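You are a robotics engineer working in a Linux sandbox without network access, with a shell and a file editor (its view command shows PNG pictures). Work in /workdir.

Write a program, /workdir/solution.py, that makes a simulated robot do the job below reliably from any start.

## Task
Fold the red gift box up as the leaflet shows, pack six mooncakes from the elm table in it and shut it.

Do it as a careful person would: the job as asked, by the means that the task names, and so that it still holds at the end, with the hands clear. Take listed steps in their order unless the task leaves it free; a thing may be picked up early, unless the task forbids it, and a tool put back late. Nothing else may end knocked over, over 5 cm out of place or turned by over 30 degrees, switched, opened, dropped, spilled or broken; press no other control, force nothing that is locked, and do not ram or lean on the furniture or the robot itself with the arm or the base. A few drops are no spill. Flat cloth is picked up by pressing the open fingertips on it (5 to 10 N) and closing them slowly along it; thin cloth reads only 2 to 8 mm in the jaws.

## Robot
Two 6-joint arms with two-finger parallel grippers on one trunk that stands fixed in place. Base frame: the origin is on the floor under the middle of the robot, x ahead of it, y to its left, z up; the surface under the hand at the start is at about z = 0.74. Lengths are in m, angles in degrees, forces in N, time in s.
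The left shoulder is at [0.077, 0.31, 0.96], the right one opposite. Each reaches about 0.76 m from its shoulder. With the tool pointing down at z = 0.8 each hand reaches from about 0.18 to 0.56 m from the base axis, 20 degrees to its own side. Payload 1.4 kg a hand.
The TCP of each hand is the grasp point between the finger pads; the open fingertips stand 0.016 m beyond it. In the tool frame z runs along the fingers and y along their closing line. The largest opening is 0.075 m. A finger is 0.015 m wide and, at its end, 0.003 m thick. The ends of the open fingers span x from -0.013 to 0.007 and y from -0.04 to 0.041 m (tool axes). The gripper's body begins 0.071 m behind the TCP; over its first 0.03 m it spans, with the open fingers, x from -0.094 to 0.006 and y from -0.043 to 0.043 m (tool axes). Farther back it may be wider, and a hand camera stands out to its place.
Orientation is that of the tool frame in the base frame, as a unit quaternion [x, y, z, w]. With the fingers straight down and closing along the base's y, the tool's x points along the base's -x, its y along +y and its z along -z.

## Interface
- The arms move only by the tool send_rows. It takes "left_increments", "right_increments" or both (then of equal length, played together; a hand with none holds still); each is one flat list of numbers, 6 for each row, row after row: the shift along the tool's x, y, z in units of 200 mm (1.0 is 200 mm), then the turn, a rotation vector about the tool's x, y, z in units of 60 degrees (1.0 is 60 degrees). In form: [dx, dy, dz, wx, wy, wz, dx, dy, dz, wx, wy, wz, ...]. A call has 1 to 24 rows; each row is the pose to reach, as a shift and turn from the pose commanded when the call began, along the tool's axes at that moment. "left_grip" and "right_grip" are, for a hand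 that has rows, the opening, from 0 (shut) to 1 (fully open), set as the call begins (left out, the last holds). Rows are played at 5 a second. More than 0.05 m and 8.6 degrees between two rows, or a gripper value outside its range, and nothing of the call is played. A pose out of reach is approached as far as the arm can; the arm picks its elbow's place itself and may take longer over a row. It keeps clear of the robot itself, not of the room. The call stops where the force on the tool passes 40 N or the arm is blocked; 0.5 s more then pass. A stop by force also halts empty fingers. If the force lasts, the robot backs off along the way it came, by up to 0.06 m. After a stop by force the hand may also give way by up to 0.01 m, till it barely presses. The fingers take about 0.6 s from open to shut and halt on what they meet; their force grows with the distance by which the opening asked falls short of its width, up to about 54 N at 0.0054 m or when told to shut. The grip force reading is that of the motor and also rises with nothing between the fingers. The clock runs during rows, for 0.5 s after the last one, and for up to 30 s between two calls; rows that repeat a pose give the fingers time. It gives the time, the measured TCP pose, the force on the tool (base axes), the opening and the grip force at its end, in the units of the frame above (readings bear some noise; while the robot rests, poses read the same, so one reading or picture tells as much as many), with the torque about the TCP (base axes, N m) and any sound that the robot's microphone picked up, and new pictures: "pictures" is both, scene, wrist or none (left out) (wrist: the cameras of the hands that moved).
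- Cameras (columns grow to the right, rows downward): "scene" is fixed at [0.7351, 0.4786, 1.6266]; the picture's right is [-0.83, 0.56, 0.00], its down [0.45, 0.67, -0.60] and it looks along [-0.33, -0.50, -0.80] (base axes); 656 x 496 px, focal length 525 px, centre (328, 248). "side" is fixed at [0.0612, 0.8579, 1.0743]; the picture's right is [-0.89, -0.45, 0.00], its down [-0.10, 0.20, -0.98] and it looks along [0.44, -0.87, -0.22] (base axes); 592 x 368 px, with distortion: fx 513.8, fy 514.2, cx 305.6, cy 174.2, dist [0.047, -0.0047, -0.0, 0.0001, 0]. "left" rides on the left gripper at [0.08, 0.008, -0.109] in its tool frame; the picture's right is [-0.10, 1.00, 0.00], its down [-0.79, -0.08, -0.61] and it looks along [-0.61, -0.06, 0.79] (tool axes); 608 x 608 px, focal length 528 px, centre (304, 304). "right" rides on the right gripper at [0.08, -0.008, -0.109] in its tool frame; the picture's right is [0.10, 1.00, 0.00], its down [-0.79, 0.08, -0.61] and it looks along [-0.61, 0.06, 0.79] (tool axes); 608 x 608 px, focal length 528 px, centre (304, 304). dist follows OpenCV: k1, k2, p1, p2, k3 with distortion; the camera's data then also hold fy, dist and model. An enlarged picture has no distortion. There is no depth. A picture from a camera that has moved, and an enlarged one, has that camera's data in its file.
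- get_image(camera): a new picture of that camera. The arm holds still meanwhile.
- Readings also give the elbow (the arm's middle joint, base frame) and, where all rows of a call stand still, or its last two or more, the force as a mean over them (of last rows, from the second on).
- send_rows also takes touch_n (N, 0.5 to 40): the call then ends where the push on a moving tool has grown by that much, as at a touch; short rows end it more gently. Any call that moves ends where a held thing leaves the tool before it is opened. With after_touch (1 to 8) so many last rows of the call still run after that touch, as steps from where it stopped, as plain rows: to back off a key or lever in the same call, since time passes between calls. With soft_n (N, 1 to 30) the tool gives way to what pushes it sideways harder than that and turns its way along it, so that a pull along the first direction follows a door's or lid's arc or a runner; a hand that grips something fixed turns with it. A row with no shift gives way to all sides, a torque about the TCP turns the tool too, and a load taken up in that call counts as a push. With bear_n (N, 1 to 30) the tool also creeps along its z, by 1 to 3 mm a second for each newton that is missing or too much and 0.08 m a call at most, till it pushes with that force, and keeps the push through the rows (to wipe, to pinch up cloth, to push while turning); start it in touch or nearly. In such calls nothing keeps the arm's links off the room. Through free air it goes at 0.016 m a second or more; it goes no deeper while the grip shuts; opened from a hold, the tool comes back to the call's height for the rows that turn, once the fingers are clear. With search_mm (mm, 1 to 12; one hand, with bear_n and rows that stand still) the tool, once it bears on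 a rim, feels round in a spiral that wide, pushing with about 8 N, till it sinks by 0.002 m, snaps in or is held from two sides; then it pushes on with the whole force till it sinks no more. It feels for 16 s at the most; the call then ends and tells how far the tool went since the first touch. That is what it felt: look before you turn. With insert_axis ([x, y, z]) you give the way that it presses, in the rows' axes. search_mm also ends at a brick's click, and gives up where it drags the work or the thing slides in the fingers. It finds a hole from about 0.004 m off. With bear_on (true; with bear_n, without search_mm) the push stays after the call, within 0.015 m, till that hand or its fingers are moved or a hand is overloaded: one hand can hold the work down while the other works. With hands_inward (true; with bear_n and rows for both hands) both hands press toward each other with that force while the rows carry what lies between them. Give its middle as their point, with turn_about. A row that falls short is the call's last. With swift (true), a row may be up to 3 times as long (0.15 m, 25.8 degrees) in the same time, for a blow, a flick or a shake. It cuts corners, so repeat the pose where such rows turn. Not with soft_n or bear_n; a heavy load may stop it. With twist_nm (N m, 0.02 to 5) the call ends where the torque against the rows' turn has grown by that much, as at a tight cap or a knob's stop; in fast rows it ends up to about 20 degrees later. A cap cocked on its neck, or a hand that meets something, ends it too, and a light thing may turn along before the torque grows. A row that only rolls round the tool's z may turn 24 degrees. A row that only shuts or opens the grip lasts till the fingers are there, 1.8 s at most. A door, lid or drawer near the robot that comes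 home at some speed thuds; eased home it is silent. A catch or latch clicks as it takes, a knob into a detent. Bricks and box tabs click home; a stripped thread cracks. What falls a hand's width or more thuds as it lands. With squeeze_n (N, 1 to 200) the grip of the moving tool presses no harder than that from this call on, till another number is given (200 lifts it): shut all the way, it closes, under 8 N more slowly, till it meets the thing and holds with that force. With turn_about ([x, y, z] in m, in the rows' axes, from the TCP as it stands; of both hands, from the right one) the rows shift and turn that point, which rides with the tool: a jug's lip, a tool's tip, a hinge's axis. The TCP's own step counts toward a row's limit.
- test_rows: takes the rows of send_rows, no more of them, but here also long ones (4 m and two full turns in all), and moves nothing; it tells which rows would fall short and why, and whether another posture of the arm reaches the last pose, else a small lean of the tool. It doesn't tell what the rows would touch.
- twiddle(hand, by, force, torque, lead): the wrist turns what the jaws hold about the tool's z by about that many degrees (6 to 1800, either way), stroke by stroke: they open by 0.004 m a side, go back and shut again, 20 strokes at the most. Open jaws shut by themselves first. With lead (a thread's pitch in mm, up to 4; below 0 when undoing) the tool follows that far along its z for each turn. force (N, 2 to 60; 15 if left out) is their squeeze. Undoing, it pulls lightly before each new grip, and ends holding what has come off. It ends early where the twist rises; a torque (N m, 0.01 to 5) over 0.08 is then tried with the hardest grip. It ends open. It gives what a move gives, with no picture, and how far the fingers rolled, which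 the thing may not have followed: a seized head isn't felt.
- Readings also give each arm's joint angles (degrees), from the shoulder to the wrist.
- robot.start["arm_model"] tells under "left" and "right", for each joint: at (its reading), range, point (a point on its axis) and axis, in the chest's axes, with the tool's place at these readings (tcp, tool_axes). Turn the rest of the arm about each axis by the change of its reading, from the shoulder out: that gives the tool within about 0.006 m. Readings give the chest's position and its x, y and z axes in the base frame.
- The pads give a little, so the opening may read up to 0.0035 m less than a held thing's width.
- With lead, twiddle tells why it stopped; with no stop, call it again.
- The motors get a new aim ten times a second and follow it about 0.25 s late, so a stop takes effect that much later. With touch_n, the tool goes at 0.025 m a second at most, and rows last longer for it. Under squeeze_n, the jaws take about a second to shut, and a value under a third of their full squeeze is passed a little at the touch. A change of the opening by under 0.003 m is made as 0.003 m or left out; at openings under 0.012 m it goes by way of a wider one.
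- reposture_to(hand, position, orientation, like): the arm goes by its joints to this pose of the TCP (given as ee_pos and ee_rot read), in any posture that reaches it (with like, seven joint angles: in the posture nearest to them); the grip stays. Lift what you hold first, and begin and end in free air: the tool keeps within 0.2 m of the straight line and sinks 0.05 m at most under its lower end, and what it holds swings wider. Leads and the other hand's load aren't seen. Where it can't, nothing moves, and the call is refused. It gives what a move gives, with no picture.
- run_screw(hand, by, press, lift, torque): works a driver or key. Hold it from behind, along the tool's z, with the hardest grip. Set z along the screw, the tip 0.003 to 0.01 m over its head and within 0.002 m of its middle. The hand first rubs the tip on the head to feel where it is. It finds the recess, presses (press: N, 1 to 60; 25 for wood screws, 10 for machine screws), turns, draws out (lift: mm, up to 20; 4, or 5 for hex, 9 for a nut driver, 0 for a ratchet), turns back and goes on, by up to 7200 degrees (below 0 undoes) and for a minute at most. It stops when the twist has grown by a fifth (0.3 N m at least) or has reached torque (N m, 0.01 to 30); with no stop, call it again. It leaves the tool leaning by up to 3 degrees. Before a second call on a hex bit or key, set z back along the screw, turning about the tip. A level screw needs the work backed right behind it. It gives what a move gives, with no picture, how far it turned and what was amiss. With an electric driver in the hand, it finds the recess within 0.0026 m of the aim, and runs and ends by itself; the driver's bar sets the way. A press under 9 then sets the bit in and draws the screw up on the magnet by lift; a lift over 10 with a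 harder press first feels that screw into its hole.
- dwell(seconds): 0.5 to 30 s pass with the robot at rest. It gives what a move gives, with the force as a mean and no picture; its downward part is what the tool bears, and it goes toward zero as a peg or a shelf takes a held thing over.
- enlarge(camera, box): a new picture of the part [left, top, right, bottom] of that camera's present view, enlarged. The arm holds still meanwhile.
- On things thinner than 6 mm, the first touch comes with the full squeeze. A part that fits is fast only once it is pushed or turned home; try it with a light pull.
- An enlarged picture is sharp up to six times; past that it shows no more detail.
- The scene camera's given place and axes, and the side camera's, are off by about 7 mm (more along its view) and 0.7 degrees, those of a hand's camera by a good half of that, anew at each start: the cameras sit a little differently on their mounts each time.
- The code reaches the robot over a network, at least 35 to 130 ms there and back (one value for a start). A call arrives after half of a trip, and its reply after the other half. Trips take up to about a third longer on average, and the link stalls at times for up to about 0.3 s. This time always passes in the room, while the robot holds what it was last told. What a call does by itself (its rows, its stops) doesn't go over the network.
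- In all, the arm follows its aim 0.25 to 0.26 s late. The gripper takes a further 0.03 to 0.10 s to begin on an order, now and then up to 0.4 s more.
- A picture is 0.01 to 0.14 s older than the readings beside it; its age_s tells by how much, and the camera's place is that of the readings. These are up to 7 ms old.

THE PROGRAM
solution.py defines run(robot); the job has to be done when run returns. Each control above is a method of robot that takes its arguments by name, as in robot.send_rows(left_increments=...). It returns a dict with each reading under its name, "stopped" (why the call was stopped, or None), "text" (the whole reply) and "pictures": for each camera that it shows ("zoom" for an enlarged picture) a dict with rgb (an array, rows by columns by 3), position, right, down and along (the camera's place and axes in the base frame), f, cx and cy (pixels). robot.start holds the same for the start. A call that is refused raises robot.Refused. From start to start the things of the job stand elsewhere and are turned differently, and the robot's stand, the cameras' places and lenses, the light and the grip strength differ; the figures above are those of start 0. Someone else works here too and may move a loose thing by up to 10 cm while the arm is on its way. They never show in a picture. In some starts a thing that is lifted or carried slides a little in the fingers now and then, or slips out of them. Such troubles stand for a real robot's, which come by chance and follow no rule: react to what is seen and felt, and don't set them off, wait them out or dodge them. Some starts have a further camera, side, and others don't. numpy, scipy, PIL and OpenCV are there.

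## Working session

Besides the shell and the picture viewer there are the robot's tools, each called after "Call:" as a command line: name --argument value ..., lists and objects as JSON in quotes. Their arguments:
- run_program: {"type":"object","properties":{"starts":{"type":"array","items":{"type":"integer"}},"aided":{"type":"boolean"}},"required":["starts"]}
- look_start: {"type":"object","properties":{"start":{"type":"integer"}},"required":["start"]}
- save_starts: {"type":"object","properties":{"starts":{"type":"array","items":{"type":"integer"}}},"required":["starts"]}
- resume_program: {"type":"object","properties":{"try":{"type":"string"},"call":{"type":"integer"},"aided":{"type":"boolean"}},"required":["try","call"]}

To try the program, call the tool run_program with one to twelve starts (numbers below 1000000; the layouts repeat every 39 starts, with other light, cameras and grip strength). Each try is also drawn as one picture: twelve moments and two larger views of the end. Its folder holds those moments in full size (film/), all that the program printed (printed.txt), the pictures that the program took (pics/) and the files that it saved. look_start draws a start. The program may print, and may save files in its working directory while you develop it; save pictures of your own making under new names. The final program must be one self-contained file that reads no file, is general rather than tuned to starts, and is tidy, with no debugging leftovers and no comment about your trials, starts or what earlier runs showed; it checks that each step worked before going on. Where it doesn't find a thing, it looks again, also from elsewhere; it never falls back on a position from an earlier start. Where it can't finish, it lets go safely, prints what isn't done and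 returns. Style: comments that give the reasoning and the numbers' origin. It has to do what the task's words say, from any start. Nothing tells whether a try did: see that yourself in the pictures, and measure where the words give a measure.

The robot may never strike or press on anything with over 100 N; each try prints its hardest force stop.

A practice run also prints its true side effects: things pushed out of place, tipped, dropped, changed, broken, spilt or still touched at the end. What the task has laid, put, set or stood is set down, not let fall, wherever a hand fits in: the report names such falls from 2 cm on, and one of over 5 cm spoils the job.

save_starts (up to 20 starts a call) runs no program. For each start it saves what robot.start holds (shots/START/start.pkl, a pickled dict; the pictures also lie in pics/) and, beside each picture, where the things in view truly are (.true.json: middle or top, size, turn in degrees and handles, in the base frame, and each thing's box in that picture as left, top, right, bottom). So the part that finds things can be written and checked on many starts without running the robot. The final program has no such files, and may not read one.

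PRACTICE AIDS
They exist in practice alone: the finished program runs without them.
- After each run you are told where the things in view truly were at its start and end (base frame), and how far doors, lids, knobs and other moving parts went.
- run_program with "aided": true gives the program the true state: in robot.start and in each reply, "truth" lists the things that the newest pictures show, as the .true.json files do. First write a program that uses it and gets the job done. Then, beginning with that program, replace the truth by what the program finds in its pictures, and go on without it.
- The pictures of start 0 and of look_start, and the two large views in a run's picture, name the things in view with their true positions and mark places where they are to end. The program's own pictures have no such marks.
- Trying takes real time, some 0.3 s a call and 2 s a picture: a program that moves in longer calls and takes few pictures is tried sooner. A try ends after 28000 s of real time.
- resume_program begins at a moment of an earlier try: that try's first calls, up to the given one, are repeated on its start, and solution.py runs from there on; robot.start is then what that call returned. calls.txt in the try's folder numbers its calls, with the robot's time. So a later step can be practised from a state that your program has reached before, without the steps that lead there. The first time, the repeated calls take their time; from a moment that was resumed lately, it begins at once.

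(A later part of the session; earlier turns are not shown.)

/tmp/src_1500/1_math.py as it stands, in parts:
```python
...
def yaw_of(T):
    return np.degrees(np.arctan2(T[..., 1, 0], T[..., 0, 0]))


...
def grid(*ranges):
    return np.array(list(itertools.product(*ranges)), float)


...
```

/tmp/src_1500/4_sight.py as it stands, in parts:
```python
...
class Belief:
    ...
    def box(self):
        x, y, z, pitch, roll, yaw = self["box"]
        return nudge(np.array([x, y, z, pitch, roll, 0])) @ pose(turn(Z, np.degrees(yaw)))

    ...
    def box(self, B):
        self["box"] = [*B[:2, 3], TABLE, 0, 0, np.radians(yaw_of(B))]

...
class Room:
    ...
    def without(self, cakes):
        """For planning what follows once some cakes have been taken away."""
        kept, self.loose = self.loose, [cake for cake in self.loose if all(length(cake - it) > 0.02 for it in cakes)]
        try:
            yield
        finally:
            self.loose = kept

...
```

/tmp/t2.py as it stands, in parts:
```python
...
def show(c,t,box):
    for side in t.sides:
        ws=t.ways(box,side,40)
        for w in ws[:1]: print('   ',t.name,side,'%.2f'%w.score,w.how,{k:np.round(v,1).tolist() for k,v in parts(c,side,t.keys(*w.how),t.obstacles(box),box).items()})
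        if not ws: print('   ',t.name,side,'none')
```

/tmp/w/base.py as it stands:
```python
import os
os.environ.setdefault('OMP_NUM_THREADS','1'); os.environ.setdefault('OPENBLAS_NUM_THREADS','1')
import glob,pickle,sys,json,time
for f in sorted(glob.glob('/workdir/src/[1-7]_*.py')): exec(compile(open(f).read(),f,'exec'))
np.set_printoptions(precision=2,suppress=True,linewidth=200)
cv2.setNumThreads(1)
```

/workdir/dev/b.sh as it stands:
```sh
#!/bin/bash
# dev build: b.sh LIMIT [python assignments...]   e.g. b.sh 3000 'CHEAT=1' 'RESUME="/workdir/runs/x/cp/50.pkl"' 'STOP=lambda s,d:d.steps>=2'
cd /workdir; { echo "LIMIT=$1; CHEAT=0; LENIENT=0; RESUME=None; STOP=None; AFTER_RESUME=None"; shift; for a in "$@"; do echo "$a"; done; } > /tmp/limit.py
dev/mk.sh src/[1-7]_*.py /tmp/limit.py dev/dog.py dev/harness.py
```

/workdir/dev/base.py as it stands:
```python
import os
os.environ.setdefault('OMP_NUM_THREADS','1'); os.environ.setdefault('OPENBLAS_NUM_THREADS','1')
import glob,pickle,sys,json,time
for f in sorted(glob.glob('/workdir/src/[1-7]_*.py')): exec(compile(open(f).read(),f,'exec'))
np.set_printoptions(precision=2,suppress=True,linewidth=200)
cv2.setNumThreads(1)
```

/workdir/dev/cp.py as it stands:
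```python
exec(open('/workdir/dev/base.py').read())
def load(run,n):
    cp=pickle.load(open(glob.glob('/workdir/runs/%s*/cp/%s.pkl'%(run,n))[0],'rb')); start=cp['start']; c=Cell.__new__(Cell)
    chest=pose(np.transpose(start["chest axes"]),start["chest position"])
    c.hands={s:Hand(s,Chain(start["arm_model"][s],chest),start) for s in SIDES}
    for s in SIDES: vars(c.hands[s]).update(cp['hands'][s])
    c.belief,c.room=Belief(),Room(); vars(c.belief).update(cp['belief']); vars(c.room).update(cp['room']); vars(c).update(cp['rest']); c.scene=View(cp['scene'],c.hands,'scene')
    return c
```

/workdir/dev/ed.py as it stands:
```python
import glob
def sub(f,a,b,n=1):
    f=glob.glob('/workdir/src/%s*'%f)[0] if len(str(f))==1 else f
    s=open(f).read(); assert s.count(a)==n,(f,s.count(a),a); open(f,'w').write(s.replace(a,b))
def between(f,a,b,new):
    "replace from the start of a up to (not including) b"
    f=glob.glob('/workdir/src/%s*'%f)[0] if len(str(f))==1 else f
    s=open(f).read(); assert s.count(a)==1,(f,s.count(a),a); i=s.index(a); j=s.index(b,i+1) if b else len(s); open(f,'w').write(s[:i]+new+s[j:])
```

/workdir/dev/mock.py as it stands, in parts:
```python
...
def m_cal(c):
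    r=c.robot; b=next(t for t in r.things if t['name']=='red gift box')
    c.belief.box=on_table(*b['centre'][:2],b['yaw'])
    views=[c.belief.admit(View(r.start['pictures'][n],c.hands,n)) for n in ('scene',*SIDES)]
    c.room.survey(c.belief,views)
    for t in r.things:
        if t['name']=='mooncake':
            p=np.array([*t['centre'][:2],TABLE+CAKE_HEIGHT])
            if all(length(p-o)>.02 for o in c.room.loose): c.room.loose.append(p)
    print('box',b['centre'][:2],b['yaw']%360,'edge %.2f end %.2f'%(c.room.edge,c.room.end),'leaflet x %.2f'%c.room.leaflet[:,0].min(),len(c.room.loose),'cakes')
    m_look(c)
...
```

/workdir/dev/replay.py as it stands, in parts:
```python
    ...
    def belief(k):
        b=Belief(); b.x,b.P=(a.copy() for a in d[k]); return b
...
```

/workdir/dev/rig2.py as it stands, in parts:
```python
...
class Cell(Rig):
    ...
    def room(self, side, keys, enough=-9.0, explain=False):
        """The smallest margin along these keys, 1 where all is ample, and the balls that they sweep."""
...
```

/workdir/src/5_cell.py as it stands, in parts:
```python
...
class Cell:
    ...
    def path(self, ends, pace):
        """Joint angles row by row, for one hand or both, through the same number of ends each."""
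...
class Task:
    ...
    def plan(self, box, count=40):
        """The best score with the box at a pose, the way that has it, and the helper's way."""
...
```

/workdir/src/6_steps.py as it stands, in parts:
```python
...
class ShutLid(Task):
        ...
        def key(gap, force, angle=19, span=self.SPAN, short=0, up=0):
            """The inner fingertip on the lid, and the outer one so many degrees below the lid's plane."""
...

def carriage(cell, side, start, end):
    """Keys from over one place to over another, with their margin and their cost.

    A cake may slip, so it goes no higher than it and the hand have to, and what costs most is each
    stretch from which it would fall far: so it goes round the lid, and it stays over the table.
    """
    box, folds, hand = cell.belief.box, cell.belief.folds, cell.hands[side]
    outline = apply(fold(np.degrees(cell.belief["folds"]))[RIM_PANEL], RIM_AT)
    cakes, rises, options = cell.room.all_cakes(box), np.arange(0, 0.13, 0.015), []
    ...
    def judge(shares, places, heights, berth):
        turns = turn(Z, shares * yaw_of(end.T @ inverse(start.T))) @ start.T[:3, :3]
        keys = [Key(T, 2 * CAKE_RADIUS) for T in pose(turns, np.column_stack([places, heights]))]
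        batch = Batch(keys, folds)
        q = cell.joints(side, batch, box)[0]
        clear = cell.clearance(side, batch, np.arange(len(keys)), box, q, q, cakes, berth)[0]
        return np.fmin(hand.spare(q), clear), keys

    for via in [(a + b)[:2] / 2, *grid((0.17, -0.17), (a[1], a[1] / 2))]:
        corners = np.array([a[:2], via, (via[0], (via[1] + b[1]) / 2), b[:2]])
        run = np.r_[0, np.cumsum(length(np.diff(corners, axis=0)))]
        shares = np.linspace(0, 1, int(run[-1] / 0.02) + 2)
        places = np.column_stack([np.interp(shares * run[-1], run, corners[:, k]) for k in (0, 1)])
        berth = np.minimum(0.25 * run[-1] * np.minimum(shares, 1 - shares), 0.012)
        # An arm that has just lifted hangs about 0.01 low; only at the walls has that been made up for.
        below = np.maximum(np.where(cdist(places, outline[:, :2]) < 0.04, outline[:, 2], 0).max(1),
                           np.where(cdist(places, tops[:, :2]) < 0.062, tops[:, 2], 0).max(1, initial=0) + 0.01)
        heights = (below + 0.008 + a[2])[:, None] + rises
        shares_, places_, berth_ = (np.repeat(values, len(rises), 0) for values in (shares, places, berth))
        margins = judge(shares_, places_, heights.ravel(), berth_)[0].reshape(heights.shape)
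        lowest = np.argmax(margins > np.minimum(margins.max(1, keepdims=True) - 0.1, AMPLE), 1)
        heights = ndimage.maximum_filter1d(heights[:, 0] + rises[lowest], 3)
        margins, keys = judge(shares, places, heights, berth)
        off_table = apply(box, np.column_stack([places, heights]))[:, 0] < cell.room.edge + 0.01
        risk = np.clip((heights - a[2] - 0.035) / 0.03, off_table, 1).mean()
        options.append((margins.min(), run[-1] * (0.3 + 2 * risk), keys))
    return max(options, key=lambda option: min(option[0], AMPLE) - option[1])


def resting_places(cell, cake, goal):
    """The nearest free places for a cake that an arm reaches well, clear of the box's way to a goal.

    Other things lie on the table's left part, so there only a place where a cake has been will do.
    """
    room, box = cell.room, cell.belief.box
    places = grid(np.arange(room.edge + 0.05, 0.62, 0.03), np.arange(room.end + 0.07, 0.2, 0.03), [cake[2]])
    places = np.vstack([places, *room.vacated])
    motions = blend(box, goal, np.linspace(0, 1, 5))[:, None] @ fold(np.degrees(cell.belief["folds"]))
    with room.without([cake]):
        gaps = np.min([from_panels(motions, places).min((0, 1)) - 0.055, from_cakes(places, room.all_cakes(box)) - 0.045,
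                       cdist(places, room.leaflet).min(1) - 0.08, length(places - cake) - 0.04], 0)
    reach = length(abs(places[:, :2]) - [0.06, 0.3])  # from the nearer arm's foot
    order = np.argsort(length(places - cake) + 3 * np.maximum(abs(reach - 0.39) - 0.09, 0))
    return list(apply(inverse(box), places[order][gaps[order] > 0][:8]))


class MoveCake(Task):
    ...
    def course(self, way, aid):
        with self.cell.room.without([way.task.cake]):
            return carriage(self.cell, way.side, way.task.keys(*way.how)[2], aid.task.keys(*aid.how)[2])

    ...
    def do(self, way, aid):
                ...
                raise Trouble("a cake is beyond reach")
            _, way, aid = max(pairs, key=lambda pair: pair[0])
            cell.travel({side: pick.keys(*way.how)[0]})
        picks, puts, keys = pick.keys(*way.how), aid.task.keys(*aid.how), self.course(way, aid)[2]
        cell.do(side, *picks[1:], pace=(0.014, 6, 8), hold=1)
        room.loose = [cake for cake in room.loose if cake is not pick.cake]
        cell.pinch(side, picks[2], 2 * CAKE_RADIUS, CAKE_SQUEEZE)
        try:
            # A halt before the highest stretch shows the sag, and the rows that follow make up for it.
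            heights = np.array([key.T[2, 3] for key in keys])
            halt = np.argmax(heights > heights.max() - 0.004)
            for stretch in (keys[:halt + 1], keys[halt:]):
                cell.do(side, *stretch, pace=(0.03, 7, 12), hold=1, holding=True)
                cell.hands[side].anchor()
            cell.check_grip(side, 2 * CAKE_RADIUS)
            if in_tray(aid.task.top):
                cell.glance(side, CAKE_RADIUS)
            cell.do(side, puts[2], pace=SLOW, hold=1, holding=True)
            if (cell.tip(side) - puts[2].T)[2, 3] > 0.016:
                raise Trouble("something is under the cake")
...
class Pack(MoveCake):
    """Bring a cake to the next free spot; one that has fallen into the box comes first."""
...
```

```bash
cd /workdir; cat > /tmp/e.py <<'E'
import sys; sys.path.insert(0,'/workdir/dev')
from ed import *
sub(6,'''    for via in [(a + b)[:2] / 2, *grid((0.17, -0.17), (a[1], a[1] / 2))]:
        corners = np.array([a[:2], via, (via[0], (via[1] + b[1]) / 2), b[:2]])
''','''    detours = [[(x, y), (x, b[1] + 0.15 * (y - b[1]))] for x, y in grid((0.17, -0.17), a[1] * np.array([1, 0.7, 0.4]))]
    for vias in [[], *detours]:
        corners = np.array([a[:2], *vias, b[:2]])
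''',1)
sub(6,'''            # A halt before the highest stretch shows the sag, and the rows that follow make up for it.
            heights = np.array([key.T[2, 3] for key in keys])
            halt = np.argmax(heights > heights.max() - 0.004)
''','''            # A halt at the top of the last rise shows the sag, and the rows that follow make up for it.
            halt = max((k for k in range(1, len(keys)) if (keys[k].T - keys[k - 1].T)[2, 3] > 0.01), default=0)
''',1)
E
python3 /tmp/e.py; cat > /tmp/c2.py <<'E'
exec(open('/workdir/dev/cp.py').read())
import time,re
np.set_printoptions(linewidth=250,suppress=True)
for run in sys.argv[1:]:
  for m in re.finditer(r'^c(\d)@(\d+) (\S+) (\w+)',open('/workdir/runs/%s/out.txt'%run).read(),re.M):
    try: c=load(run,m[2])
    except IndexError: continue
    t0=time.time(); t=Pack(c); s,w,a=t.plan(c.belief.box)
    if not w: print(run,m[0],'none'); continue
    mg,cost,keys=t.course(w,a); P=np.array([k.T[:3,3] for k in keys])*1000
    print(run[-3:],m[0],'-> %.2f %s'%(s,w.side),w.how,a.how,'cost %.2f n%d high%d %.1fs'%(cost,len(P),(P[:,2]>62).sum(),time.time()-t0),' '.join('%d'%z for z in P[:,2]), 'x %d..%d'%(P[:,0].min(),P[:,0].max()))
E
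python3 /tmp/c2.py 127_start13{5,6,7,8,9} > /tmp/o1 & python3 /tmp/c2.py 127_start14{0,1,2,3,4} > /tmp/o2; wait; cat /tmp/o1 /tmp/o2 | cut -c1-230
```

```text
135 c1@374 1.02 left -> 0.88 left (30, 180) (30, 150) cost 0.19 n17 high0 2.6s 26 26 26 26 26 26 26 26 26 26 26 41 59 59 59 59 59 x -220..-60
135 c2@387 0.87 left -> 0.87 left (30, 180) (30, 120) cost 0.19 n15 high0 2.5s 26 26 26 26 26 26 26 26 26 59 59 59 59 59 59 x -220..-59
135 c3@400 1.03 left -> 1.03 left (18, 255) (18, 195) cost 0.23 n13 high0 2.6s 26 26 26 59 60 60 60 60 60 60 26 55 55 x -1..57
135 c4@413 0.72 right -> 0.68 right (30, 225) (30, 225) cost 0.55 n28 high5 3.0s 27 27 27 27 27 27 27 27 42 42 57 87 87 87 87 72 57 57 42 42 59 59 59 59 59 59 55 55 x -170..-2
135 c5@427 0.72 right -> 1.03 right (8, 180) (8, 210) cost 0.57 n20 high10 2.9s 27 27 27 27 57 102 125 125 125 125 125 125 102 72 72 58 58 58 58 58 x -16..57
135 c6@453 0.70 right -> 0.74 right (18, 180) (18, 225) cost 0.67 n26 high10 3.2s 27 27 27 27 27 27 57 93 125 125 125 125 125 125 111 99 72 57 55 55 55 55 55 55 55 55 x -200..56
136 c1@409 0.74 right -> 1.02 left (30, 180) (30, 150) cost 0.20 n19 high0 2.9s 27 27 27 27 27 27 27 27 27 27 27 27 27 42 59 59 59 59 59 x -198..-60
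136 c2@422 0.86 left -> 0.86 left (30, 180) (30, 120) cost 0.20 n17 high0 2.7s 27 27 27 27 27 27 27 27 27 27 27 59 59 59 59 59 59 x -198..-59
136 c3@435 1.05 left -> 1.05 left (18, 270) (18, 165) cost 0.26 n18 high0 2.8s 27 27 27 27 27 27 27 27 42 60 60 60 60 60 60 55 55 55 x -1..33
136 c4@448 0.71 left -> 0.71 left (18, 285) (18, 225) cost 0.24 n15 high0 2.7s 27 27 27 27 27 27 27 60 60 60 60 60 60 60 60 x -1..191
136 c5@461 0.79 right -> 0.79 right (18, 135) (18, 210) cost 0.54 n18 high9 2.7s 26 26 41 86 114 114 114 114 114 114 71 71 56 58 58 58 58 58 x 8..56
136 c6@474 0.73 right -> 0.73 right (18, 135) (18, 225) cost 0.60 n21 high9 2.8s 26 26 26 86 114 114 114 114 114 114 86 71 56 58 58 58 58 58 55 55 55 x 7..56
137 c1@354 1.02 left -> 1.02 left (18, 240) (18, 150) cost 0.24 n14 high0 2.6s 26 26 26 26 59 60 60 60 60 60 60 26 59 59 x -59..-21
137 c1@364 0.77 left -> 1.04 left (30, 165) (30, 150) cost 0.20 n18 high0 2.7s 26 26 26 26 26 26 26 26 26 26 26 26 41 59 59 59 59 59 x -170..-60
137 c2@377 0.79 left -> 0.79 left (8, 180) (8, 60) cost 0.20 n11 high0 2.5s 26 26 26 41 60 60 60 60 60 60 60 x -57..53
137 c3@390 1.03 left -> 0.77 left (40, 180) (40, 195) cost 0.28 n23 high0 2.7s 26 26 26 26 26 26 26 41 41 41 41 41 26 26 41 59 59 59 59 59 59 55 55 x -224..-4
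137 c4@403 1.02 right -> 1.02 right (18, 240) (18, 225) cost 0.58 n20 high9 2.8s 27 57 87 122 122 122 122 122 122 87 72 57 57 55 55 55 55 55 55 55 x -2..-1
137 c5@417 0.62 right -> 0.77 right (18, 240) (18, 225) cost 0.54 n17 high9 2.4s 27 57 87 122 122 122 122 122 122 87 72 57 58 58 58 58 58 x -2..56
137 c6@431 0.77 right -> 0.77 right (18, 240) (18, 225) cost 0.60 n20 high9 2.5s 27 57 87 122 122 122 122 122 122 87 72 57 58 58 58 58 58 55 55 55 x -3..56
138 c1@455 1.02 left -> 1.04 left (30, 180) (30, 150) cost 0.19 n17 high0 2.9s 27 27 27 27 27 27 27 27 27 27 27 42 59 59 59 59 59 x -170..-60
138 c2@469 0.82 left -> 0.82 left (8, 180) (8, 60) cost 0.20 n13 high0 2.6s 26 26 26 26 26 26 59 60 60 60 60 60 60 x -57..23
138 c3@483 1.03 left -> 1.03 left (18, 270) (18, 180) cost 0.25 n14 high0 2.5s 26 26 26 59 60 60 60 60 60 60 60 26 55 55 x -1..117
138 c4@496 0.81 right -> 1.02 right (18, 180) (18, 225) cost 0.57 n25 high8 2.8s 27 27 27 27 27 27 27 27 42 57 106 108 108 108 103 99 89 79 59 59 58 57 55 55 55 x -243..-1
138 c5@510 0.79 right -> 0.79 right (18, 135) (18, 210) cost 0.56 n18 high10 2.9s 27 27 27 72 124 124 124 124 124 124 124 87 72 58 58 58 58 58 x 23..56
138 c6@523 0.72 right -> 0.72 right (18, 135) (18, 225) cost 0.62 n21 high10 3.1s 26 26 26 71 124 124 124 124 124 124 124 86 72 58 58 58 58 58 57 55 55 x 23..56
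139 c1@382 1.02 left -> 1.04 left (30, 150) (30, 150) cost 0.19 n18 high0 3.2s 26 26 26 26 26 26 26 26 26 26 26 26 41 59 59 59 59 59 x -170..-60
139 c2@395 0.78 left -> 0.78 left (8, 180) (8, 60) cost 0.17 n11 high0 2.5s 26 26 26 26 41 60 60 60 60 60 60 x -57..-14
139 c3@408 1.03 left -> 1.03 left (18, 90) (18, 165) cost 0.23 n12 high0 2.5s 26 26 60 60 60 60 60 60 60 26 55 55 x -1..87
139 c3@418 1.05 left -> 1.05 left (18, 255) (18, 180) cost 0.22 n12 high0 2.4s 26 26 26 60 60 60 60 60 60 55 55 55 x -1..11
139 c4@431 1.02 right -> 1.02 right (18, 180) (18, 225) cost 0.58 n24 high9 2.6s 27 27 27 27 27 27 27 42 57 114 114 114 114 114 104 96 86 66 59 58 57 55 55 55 x -227..-1
139 c5@445 0.74 right -> 1.03 right (8, 180) (8, 210) cost 0.57 n21 high10 2.5s 27 27 27 27 27 42 87 129 129 129 129 129 129 129 87 72 58 58 58 58 58 x 15..57
139 c6@459 0.74 right -> 0.74 right (18, 135) (18, 225) cost 0.67 n24 high11 2.5s 27 27 27 42 57 87 129 129 129 129 129 129 129 87 72 72 57 55 55 55 55 55 55 55 x -106..56
140 c1@390 1.03 left -> 1.03 left (18, 180) (18, 150) cost 0.24 n12 high0 2.9s 26 26 59 60 60 60 60 60 60 59 59 59 x -70..-59
140 c2@403 0.79 left -> 0.84 left (30, 120) (30, 240) cost 0.20 n12 high0 2.7s 26 26 26 26 26 59 60 60 60 60 60 60 x -59..27
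140 c3@417 1.03 left -> 1.03 left (18, 270) (18, 195) cost 0.24 n13 high0 2.7s 26 26 60 60 60 60 60 60 60 60 26 55 55 x -1..109
140 c4@430 1.02 right -> 0.93 right (18, 195) (18, 225) cost 0.51 n22 high5 3.1s 27 27 27 27 57 57 57 57 57 57 78 78 78 78 70 59 59 59 55 55 55 55 x -267..-1
140 c5@444 0.97 right -> 0.97 right (18, 135) (18, 210) cost 0.47 n30 high0 3.0s 27 27 27 27 42 57 57 57 57 57 57 42 27 27 27 27 27 27 27 59 59 59 59 59 59 58 55 55 55 55 x -170..56
140 c6@458 0.65 right -> 0.72 right (18, 105) (18, 225) cost 0.69 n24 high10 3.0s 27 42 57 57 57 57 102 130 130 130 130 130 130 117 87 72 57 58 58 58 58 55 55 55 x -37..56
141 c1@372 1.02 left -> 0.70 left (30, 180) (30, 150) cost 0.21 n17 high0 2.4s 26 26 26 26 26 26 26 26 26 26 26 59 59 59 59 59 59 x -170..-60
141 c2@385 0.90 left -> 0.87 left (30, 180) (30, 120) cost 0.19 n15 high0 2.9s 26 26 26 26 26 26 26 26 26 59 59 59 59 59 59 x -170..-59
141 c3@398 1.05 left -> 1.05 left (18, 255) (18, 165) cost 0.22 n12 high0 2.9s 26 26 41 60 60 60 60 60 60 55 55 55 x -1..30
141 c4@411 0.69 right -> 0.65 right (30, 180) (30, 225) cost 0.63 n27 high9 3.6s 27 27 27 27 27 27 27 27 27 27 57 72 72 100 100 100 97 91 85 77 59 59 58 57 55 55 55 x -264..-2
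142 c1@339 1.02 left -> 1.04 left (30, 165) (30, 150) cost 0.21 n18 high0 2.9s 27 27 27 27 27 27 27 27 27 27 27 27 59 59 59 59 59 59 x -170..-60
142 c2@352 0.77 left -> 0.77 left (8, 195) (8, 60) cost 0.19 n13 high0 2.8s 26 26 26 26 26 26 26 60 60 60 60 60 60 x -57..-29
142 c3@365 1.06 left -> 1.06 left (18, 120) (18, 195) cost 0.25 n16 high0 2.6s 26 26 26 26 26 26 41 60 60 60 60 60 60 55 55 55 x -30..-1
142 c4@378 0.72 right -> 0.91 right (18, 195) (18, 225) cost 0.45 n19 high6 2.7s 27 27 42 42 42 42 92 92 92 90 83 77 59 59 58 58 55 55 55 x -199..-1
142 c5@391 0.73 right -> 0.73 right (18, 225) (18, 210) cost 0.58 n19 high10 2.6s 27 42 72 115 115 115 115 115 115 115 72 72 57 57 57 58 58 58 58 x -103..56
142 c6@405 0.72 right -> 0.72 right (18, 120) (18, 225) cost 0.62 n23 high9 2.7s 27 27 42 42 42 87 115 115 115 115 115 115 87 72 57 57 58 58 58 58 55 55 55 x -37..56
143 c1@351 1.02 left -> 1.02 left (30, 180) (30, 150) cost 0.17 n14 high0 2.5s 26 26 26 26 26 26 26 26 41 59 59 59 59 59 x -204..-60
143 c2@365 0.86 left -> 0.86 left (30, 180) (30, 120) cost 0.16 n10 high0 2.3s 26 26 26 41 60 60 60 60 60 60 x -204..-59
143 c3@378 1.03 left -> 1.03 left (18, 90) (18, 195) cost 0.23 n11 high0 2.7s 26 60 60 60 60 60 60 60 26 55 55 x -1..96
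143 c4@391 1.02 right -> 0.67 right (18, 90) (18, 225) cost 0.61 n26 high9 2.9s 27 27 27 42 42 42 42 42 87 118 118 118 118 118 118 87 72 57 57 55 55 55 55 55 55 55 x -55..-1
143 c5@405 0.80 right -> 0.67 right (18, 90) (18, 210) cost 0.59 n23 high9 2.8s 27 27 27 42 42 42 42 57 87 118 118 118 118 118 118 87 72 57 58 58 58 58 58 x -55..56
143 c6@431 0.74 right -> 0.74 right (18, 195) (18, 225) cost 0.60 n22 high9 2.5s 27 27 27 42 72 106 106 106 106 106 106 97 84 55 55 55 55 55 55 55 55 55 x -192..56
144 c1@383 1.02 left -> 1.02 left (18, 255) (18, 150) cost 0.24 n15 high0 2.7s 26 26 26 26 26 41 60 60 60 60 60 60 41 59 59 x -59..-26
144 c2@397 0.90 left -> 0.90 left (30, 195) (30, 240) cost 0.20 n14 high0 2.6s 27 27 27 27 27 27 27 42 60 60 60 60 60 60 x -164..-59
144 c3@410 1.02 left -> 1.02 left (18, 270) (18, 195) cost 0.25 n15 high0 2.7s 26 26 26 26 26 60 60 60 60 60 60 60 26 55 55 x -1..109
144 c4@424 0.90 right -> 1.02 right (18, 135) (18, 225) cost 0.62 n21 high10 3.0s 27 42 57 72 123 123 123 123 123 123 117 72 72 57 55 55 55 55 55 55 55 x -23..-1
144 c5@438 0.74 right -> 0.74 right (18, 135) (18, 225) cost 0.60 n19 high11 2.6s 27 42 57 72 106 123 123 123 123 123 123 87 72 72 58 58 58 58 58 x -23..56
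144 c5@448 0.74 right -> 0.74 right (18, 135) (18, 210) cost 0.59 n19 high11 2.6s 27 42 57 72 106 123 123 123 123 123 123 87 72 72 58 58 58 58 58 x -23..56
144 c6@473 0.58 right -> 0.58 right (8, 195) (8, 210) cost 0.67 n25 high10 3.7s 27 27 27 27 27 27 57 87 123 123 123 123 123 123 117 72 72 57 58 58 58 58 55 55 55 x -29..57
```

```bash
cd /workdir; cat > /tmp/c3.py <<'E'
exec(open('/workdir/dev/cp.py').read())
import inspect,re
src=open('/workdir/src/6_steps.py').read(); src=src[src.index('def carriage'):src.index('def resting_places')]
src=src.replace("    return max(options","    for o in options:\n        P=np.array([k.T[:3,3] for k in o[2]])*1000; print('   m %.2f c %.2f'%o[:2],'x%d..%d'%(P[:,0].min(),P[:,0].max()),' '.join('%d'%z for z in P[:,2]))\n    return max(options").replace('def carriage','def show').replace("grid((0.17, -0.17), a[1] * np.array([1, 0.7, 0.4]))","grid((0.14,0.18, -0.14,-0.17,-0.21), a[1] * np.array([0.8]))")
exec(src)
for run,n in (('127_start136',474),('127_start137',417),('127_start139',445),('127_start143',391),('127_start144',438),('127_start138',523)):
    c=load(run,n); t=Pack(c); s,w,a=t.plan(c.belief.box); print(run,n,s,w.side,w.how,a.how,'edge %.2f'%c.room.edge,c.belief.box[:2,3].round(2),round(yaw_of(c.belief.box)))
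    with c.room.without([w.task.cake]): show(c,w.side,w.task.keys(*w.how)[2],a.task.keys(*a.how)[2])
E
python3 /tmp/c3.py | cut -c1-200
```

```text
127_start136 474 0.7317327490466545 right (18, 135) (18, 225) edge 0.22 [0.42 0.06] 172
   m 1.29 c 0.60 x7..56 26 26 26 86 114 114 114 114 114 114 86 71 56 58 58 58 58 58 55 55 55
   m 0.71 c 0.89 x7..140 26 26 26 26 56 71 86 86 86 86 71 71 71 71 71 71 71 71 71 71 71 71 59 59 59 59 59
   m 0.66 c 0.96 x7..180 26 26 26 41 56 86 101 116 116 116 116 116 101 71 56 56 56 56 56 56 56 56 56 56 56 59 59 59 59 59 59
   m -9.00 c 0.41 x-140..56 26 26 41 41 41 41 41 41 41 41 41 41 26 41 41 41 26 26 26 26 26 59 59 59 59 59 59 59 55 55 55 55 55
   m -9.00 c 0.42 x-170..56 26 26 41 41 41 41 41 41 41 41 41 41 41 41 26 26 26 26 26 26 26 26 26 26 59 59 59 59 59 59 59 55 55 55 55 55
   m -9.00 c 0.43 x-210..56 26 26 26 41 41 41 41 41 41 41 41 41 41 41 41 41 41 26 26 26 26 26 26 26 26 26 26 26 26 59 59 59 59 59 59 55 55 55 55 55
127_start137 417 0.765869914660491 right (18, 240) (18, 225) edge 0.27 [0.42 0.06] 172
   m 1.49 c 0.54 x-2..56 27 57 87 122 122 122 122 122 122 87 72 57 58 58 58 58 58
   m 0.76 c 0.77 x-2..140 27 42 42 57 57 57 72 147 147 147 72 87 87 87 72 57 57 57 59 59 59 59 59 59
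   m -1.01 c 0.94 x-2..180 27 27 42 57 57 57 87 147 147 147 147 147 147 147 87 87 72 72 57 57 57 57 59 59 59 59 59 59
   m -9.00 c 0.75 x-140..56 27 42 42 57 57 57 72 72 72 72 72 72 72 72 57 57 57 42 59 59 59 59 59 59 58 55 55 57 57
   m -9.00 c 0.50 x-170..56 27 27 42 57 57 57 57 42 42 27 27 27 27 27 42 57 57 57 27 27 27 59 59 59 59 59 59 58 55 55 57 57
   m -9.00 c 0.46 x-210..56 27 27 42 42 57 57 57 27 27 27 27 27 27 27 27 27 27 27 27 27 27 27 27 27 27 59 59 59 59 59 59 57 55 55 57 57
127_start139 445 1.0266211572503299 right (8, 180) (8, 210) edge 0.30 [0.42 0.06] 172
   m 1.53 c 0.57 x15..57 27 27 27 27 27 42 87 129 129 129 129 129 129 129 87 72 58 58 58 58 58
   m 0.34 c 0.99 x15..140 27 27 27 42 42 132 147 147 147 147 132 72 72 72 72 87 87 87 72 57 57 59 59 59 59 59 59
   m -0.83 c 1.15 x15..180 27 27 27 42 132 147 147 147 147 147 147 147 147 132 57 42 57 57 57 42 42 42 42 42 59 59 59 59 59 59
   m -9.00 c 0.49 x-140..57 27 27 27 53 53 53 53 53 53 53 27 27 27 27 42 42 42 42 27 27 27 56 59 59 59 59 59 59 58 55 55 58 58
   m -9.00 c 0.52 x-170..57 27 27 27 53 53 53 53 53 53 53 53 27 27 27 27 27 27 27 27 27 27 27 27 27 59 59 59 59 59 59 59 58 55 55 58 58
   m -9.00 c 0.55 x-210..57 27 27 27 53 53 53 53 53 53 53 53 27 27 27 27 27 27 27 27 27 27 27 27 27 27 27 27 27 59 59 59 59 59 59 59 58 55 55 58 58
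127_start143 391 0.6687822739283245 right (18, 90) (18, 225) edge 0.27 [0.42 0.06] 171
   m 0.67 c 0.61 x-55..-1 27 27 27 42 42 42 42 42 87 118 118 118 118 118 118 87 72 57 57 55 55 55 55 55 55 55
   m 0.69 c 1.15 x-55..140 27 27 27 27 27 27 27 57 87 102 117 117 117 102 102 87 57 57 57 57 57 57 57 57 57 57 57 59 59 59 59 59 59 55 55 55
   m 0.31 c 1.34 x-55..180 27 27 27 27 27 27 27 72 87 117 132 147 147 147 147 147 147 147 147 132 117 102 87 72 57 57 57 57 57 57 57 59 59 59 59 59 59 55 55 55
   m -9.00 c 0.53 x-140..-1 27 27 53 53 53 53 57 57 57 42 42 27 57 57 57 57 57 57 42 27 27 27 27 59 59 59 59 59 59 55 55 55
   m -9.00 c 0.45 x-170..-1 27 53 53 53 53 53 53 53 53 42 42 42 42 27 27 27 27 27 27 27 27 27 27 27 27 59 59 59 59 59 59 55 55 55
   m -9.00 c 0.49 x-210..-1 27 53 53 53 53 53 53 53 53 53 27 27 27 27 27 27 27 27 27 27 27 27 27 27 27 27 27 27 27 59 59 59 59 59 59 59 55 55
127_start144 438 0.741902187532157 right (18, 135) (18, 225) edge 0.27 [0.42 0.06] 171
   m 1.68 c 0.60 x-23..56 27 42 57 72 106 123 123 123 123 123 123 87 72 72 58 58 58 58 58
   m 0.68 c 0.81 x-23..140 27 27 27 27 27 57 57 72 87 87 87 72 57 57 57 57 57 57 57 57 59 59 59 59 59 59
   m 0.67 c 0.98 x-23..180 27 27 27 27 27 57 57 87 102 117 117 117 117 102 87 72 57 57 57 57 57 57 57 57 59 59 59 59 59 59
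   m -9.00 c 0.48 x-140..56 27 27 42 42 42 57 57 57 57 57 57 42 42 42 42 42 27 27 59 59 59 59 59 59 58 58 55 55 57 57
   m -9.00 c 0.50 x-170..56 27 27 42 42 42 42 57 57 57 57 57 57 57 42 27 27 27 27 27 27 27 59 59 59 59 59 59 58 55 55 57 57
   m -9.00 c 0.49 x-210..56 27 27 42 42 42 42 42 42 42 57 57 57 57 57 42 42 27 27 27 27 27 27 27 27 27 59 59 59 59 59 59 58 55 55 57 57
127_start138 523 0.7230220029221116 right (18, 135) (18, 225) edge 0.27 [0.42 0.06] 171
   m 1.15 c 0.62 x23..56 26 26 26 71 124 124 124 124 124 124 124 86 72 58 58 58 58 58 57 55 55
   m 0.68 c 0.95 x23..140 26 26 26 56 71 71 86 86 86 71 71 71 71 71 71 71 71 71 71 71 71 71 71 59 59 59 59
   m 0.70 c 1.11 x23..180 26 26 26 56 86 101 101 116 116 116 116 101 86 71 71 71 71 71 71 71 71 71 71 71 71 71 59 59 59 59
   m -9.00 c 0.53 x-140..56 26 26 41 41 41 41 41 56 56 56 56 56 56 56 41 41 41 41 26 26 26 26 59 59 59 59 59 59 59 55 55 55 55 55
   m -9.00 c 0.51 x-170..56 26 26 26 41 41 41 41 41 41 41 56 56 56 56 56 41 26 26 26 26 26 26 26 26 26 59 59 59 59 59 59 59 55 55 55 55 55
   m -9.00 c 0.53 x-210..56 26 26 26 26 41 41 41 41 41 41 41 41 56 56 56 56 56 41 41 26 26 26 26 26 26 26 26 26 26 59 59 59 59 59 59 59 55 55 55 55 55
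```

```bash
cd /workdir; python3 dev/replay.py 127_start136 487 503; sed -n 1,114p src/2_carton.py | grep -v "^$" | head -90
```

```text
487 cake 6 before fr89 ri80 in99 ba12 li11 fl70 sN88 sF88 feN90 feF90 beN88 beF89 wN88 wF90 
 after fr89 ri80 in99 li5 fl69 sN88 sF89 feN90 feF90 beN89 beF88 wN87 wF90 
 truth fr89 ri84 in95 li5 fl70 sN89 sF89 feN90 feF90 beN87 beF87 wN89 wF89
503 cake 6 before fr89 ri80 in99 li5 fl69 sN88 sF88 feN90 feF90 beN89 beF88 wN87 wF90 
 after fr89 ri80 in99 li5 fl68 sN88 sF89 feN90 feF90 beN88 beF88 wN87 wF90 
 truth fr89 ri84 in95 li5 fl70 sN89 sF89 feN90 feF90 beN87 beF87 wN89 wF89
# ------------------------------------------------------------------------------------------------
# The carton. Box frame: the origin is on the table under the middle of the floor panel, y points
# to the lid, z up; +x is the "near" side. The outlines are the die line in mm, measured on
# pictures of the flat blank. Creases lie in the card's middle plane.
CARD = 2.7 * MM
NEAR, FAR = 1, -1
CAKE_RADIUS, CAKE_HEIGHT = 24 * MM, 26 * MM
# The cakes' tops when packed: 10 mm between them, and room along the walls for the wings and the flap.
SPOTS = [np.array([x, y, CARD + CAKE_HEIGHT]) for x, y in MM * grid((-58, 0, 58), (34, -23))]
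def die_line():
    """name: (parent, point on the crease, axis that folds the panel up, outline anticlockwise)."""
    def mirrored(*half):
        return list(half) + [(-x, y) for x, y in half[::-1]]
    panels = {
        "floor": (None, (0, 0), X, mirrored((96.4, -74.1), (96.4, 74.2))),
        "front": ("floor", (0, -74.1), -X, mirrored((97.9, -115.2), (97.9, -74.1))),
        "rim": ("front", (0, -115.2), -X, mirrored((94.1, -121.9), (94.1, -115.2))),
        "inner": ("rim", (0, -121.9), -X, mirrored((90.9, -162), (94.1, -121.9))),
        "back": ("floor", (0, 74.2), X, mirrored((96.4, 74.2), (96.4, 115.2))),
        "lid": ("back", (0, 115.2), X, mirrored((92.5, 115.2), (92.5, 253.1))),
        "flap": ("lid", (0, 253.1), X, mirrored((87, 253.1), (75.5, 285.6))),
    }
    halves = {
        "side": ("floor", (96.4, 0), -Y, [(96.4, -70.7), (137.5, -70.7), (137.5, 70.7), (96.4, 70.7)]),
        "front ear": ("side", (118, -70.7), -X,
                      [(100, -70.7), (100, -124.8), (125.7, -124.8), (135.6, -104.8), (135.6, -70.7)]),
        "back ear": ("side", (118, 70.7), X,
                     [(100, 70.7), (135.6, 70.7), (135.6, 98.9), (125.6, 118.8), (100, 118.8)]),
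        "wing": ("lid", (92.2, 184), -Y, [(92.2, 121.1), (96.9, 122.1), (101.9, 124.4), (110.7, 132.9),
                                          (117.9, 143.5), (125, 157.4), (125, 233.5), (92.2, 245.9)]),
    }
    for (name, (parent, (x, y), axis, outline)), s in itertools.product(halves.items(), (NEAR, FAR)):
        panels[name, s] = ((parent, s) if parent in halves else parent, (s * x, y), axis * [1, s, 1],
                           [(s * a, b) for a, b in outline[::s]])
    return {name: (parent, np.array([x * MM, y * MM, CARD / 2]), axis, np.array(outline) * MM)
            for name, (parent, (x, y), axis, outline) in panels.items()}
def lineage(name):
    """The creases between a panel and the floor, its own first."""
    return [] if name == "floor" else [name] + lineage(PANELS[name][0])
def borders(outline):
    """The corners of an outline, each with the step to the next and that edge's outward normal."""
    steps = np.roll(outline, -1, 0) - outline
    return outline, steps, unit(steps[:, ::-1] * [1, -1])
def half_planes(outline):
    """An outline as eight half planes (normal x, normal y, offset)."""
    corners, _, normals = borders(outline)
    return np.resize(np.column_stack([normals, (normals * corners).sum(1)]), (8, 3))
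PANELS = die_line()
NAMES = list(PANELS)
CREASES = NAMES[1:]
HINGES = {name: hinge(*PANELS[name][1:3]) for name in CREASES}
HALF_PLANES = np.array([half_planes(panel[3]) for panel in PANELS.values()])
CARRIES = np.array([[crease in lineage(name) for name in NAMES] for crease in CREASES])
# With its tabs in their slots, the front wall holds these creases fast.
LOCKED = {"front": 89.3, "rim": 80, "inner": 99, **{("side", s): 88.3 for s in (NEAR, FAR)},
          **{("front ear", s): 89.7 for s in (NEAR, FAR)}}
def fold(angles):
    """Each panel's motion from its place in the flat blank, for the creases' angles in their order."""
    motions = np.zeros(angles.shape[:-1] + (len(NAMES), 4, 4)) + np.eye(4)
    for k, name in enumerate(CREASES):
        parent = motions[..., NAMES.index(PANELS[name][0]), :, :]
        motions[..., k + 1, :, :] = parent @ spin(HINGES[name], angles[..., k])
    return motions
def motion_of(name, folds):
    return functools.reduce(np.matmul, [spin(HINGES[c], folds.get(c, 0.0)) for c in lineage(name)[::-1]])
def on_panel(name, along, out, up=0.0):
    """A point of the flat blank by its place along a crease, out from it and over the card's middle."""
    _, point, axis, _ = PANELS[name]
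    return point + along * axis + out * cross(Z, axis) + up * Z
def beside(local, smear=None):
    """How far points, each drawn out both ways by a smear, lie outside the outlines, in each panel's frame."""
    planes = HALF_PLANES.astype(local.dtype)
    beyond = planes[..., :2] @ local[..., :2].swapaxes(-1, -2) - planes[..., 2:]
    if smear is not None:
        beyond -= abs(planes[..., :2] @ smear[..., :2].swapaxes(-1, -2))
    return beyond.max(-2)
def panel_rims(spacing=5 * MM):
    """Points round each panel: place, outward normal, panel number, and whether the card is cut there."""
    rows = [(*(corner + share * step), *normal, number)
            for number, panel in enumerate(PANELS.values()) for corner, step, normal in zip(*borders(panel[3]))
            for count in [int(length(step) / spacing)] for share in (np.arange(count) + 0.5) / max(count, 1)]
    rows = np.array(rows)
    at, out = (np.column_stack([rows[:, k:k + 2], 0 * rows[:, 0]]) for k in (0, 2))
    # The two tabs stand 2.9 mm proud of the inner wall's free edge.
    at[(at[:, 1] < -161 * MM) & (abs(abs(at[:, 0]) - 53 * MM) < 17 * MM), 1] -= 2.9 * MM
    cut = beside(np.tile(at + 1.5 * MM * out, (len(NAMES), 1, 1))).min(0) > 0
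    return at + CARD / 2 * Z, out, rows[:, 4].astype(int), cut
RIM_AT, RIM_OUT, RIM_PANEL, RIM_CUT = panel_rims()
```

View /workdir/view/a.png

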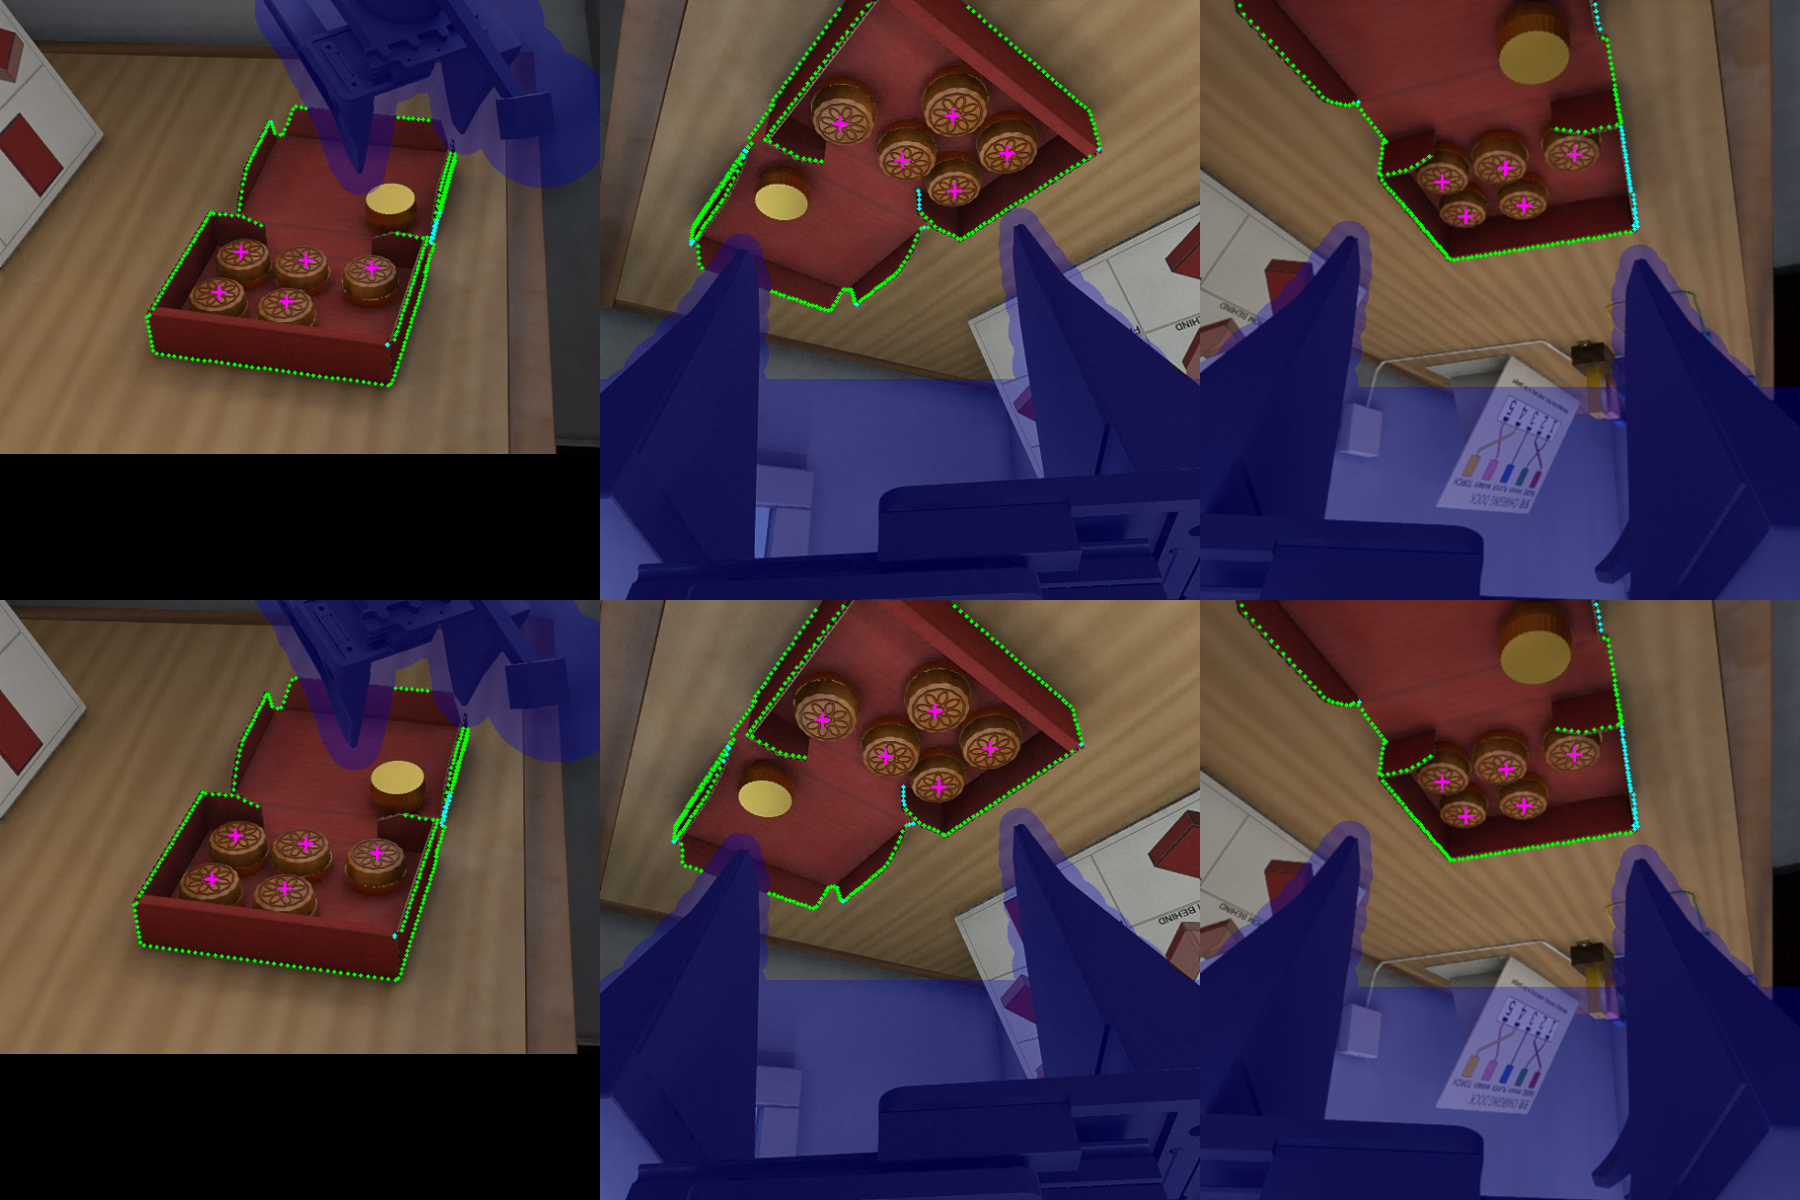

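```bash
cd /workdir; (timeout 280 python3 dev/mock.py 28 2 > /tmp/m1 2>&1 &  timeout 280 python3 dev/mock.py 33 2 > /tmp/m2 2>&1; wait); tail -5 /tmp/m1 /tmp/m2 | cut -c1-300; dev/b.sh 5000; tail -5 solution.py
```

```text
def run(robot):
    try: _run(robot); say('END')
    except SystemExit: pass
    except Exception: say(traceback.format_exc()); raise
    finally: say('[sim %.0f calls %d real %.0f cpu %.0f rss %d]'%(Dv.t,Dv.n,time.time()-Dv.t0,time.process_time(),__import__('resource').getrusage(0).ru_maxrss//1024))tail: option used in invalid context -- 5
```

```bash
cd /workdir; for f in /tmp/m1 /tmp/m2; do tail -n 4 $f | cut -c1-400; done
```

```text
   sim 798 s, 325 calls, 119 pics, cpu 33
== 2 box [0.461, -0.022] 195.0 edge 0.27 end -0.53 leaflet x 0.66 6 cakes
   RaiseSides sN sF beN Carry beF feN feF CreaseRim RollFront Carry LiftLid Carry wF:0.4 Carry wN Carry flap c1 c2 c3 c4 c5 c6 ShutLid PressLid
   sim 800 s, 325 calls, 119 pics, cpu 29
   sim 784 s, 318 calls, 115 pics, cpu 29
== 2 box [0.461, -0.022] 195.0 edge 0.27 end -0.53 leaflet x 0.66 6 cakes
   RaiseSides sN sF beN Carry beF feN feF CreaseRim RollFront Carry LiftLid Carry wF:0.4 Carry wN Carry flap c1 c2 c3 c4 c5 c6 ShutLid PressLid
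   sim 800 s, 325 calls, 119 pics, cpu 30
```

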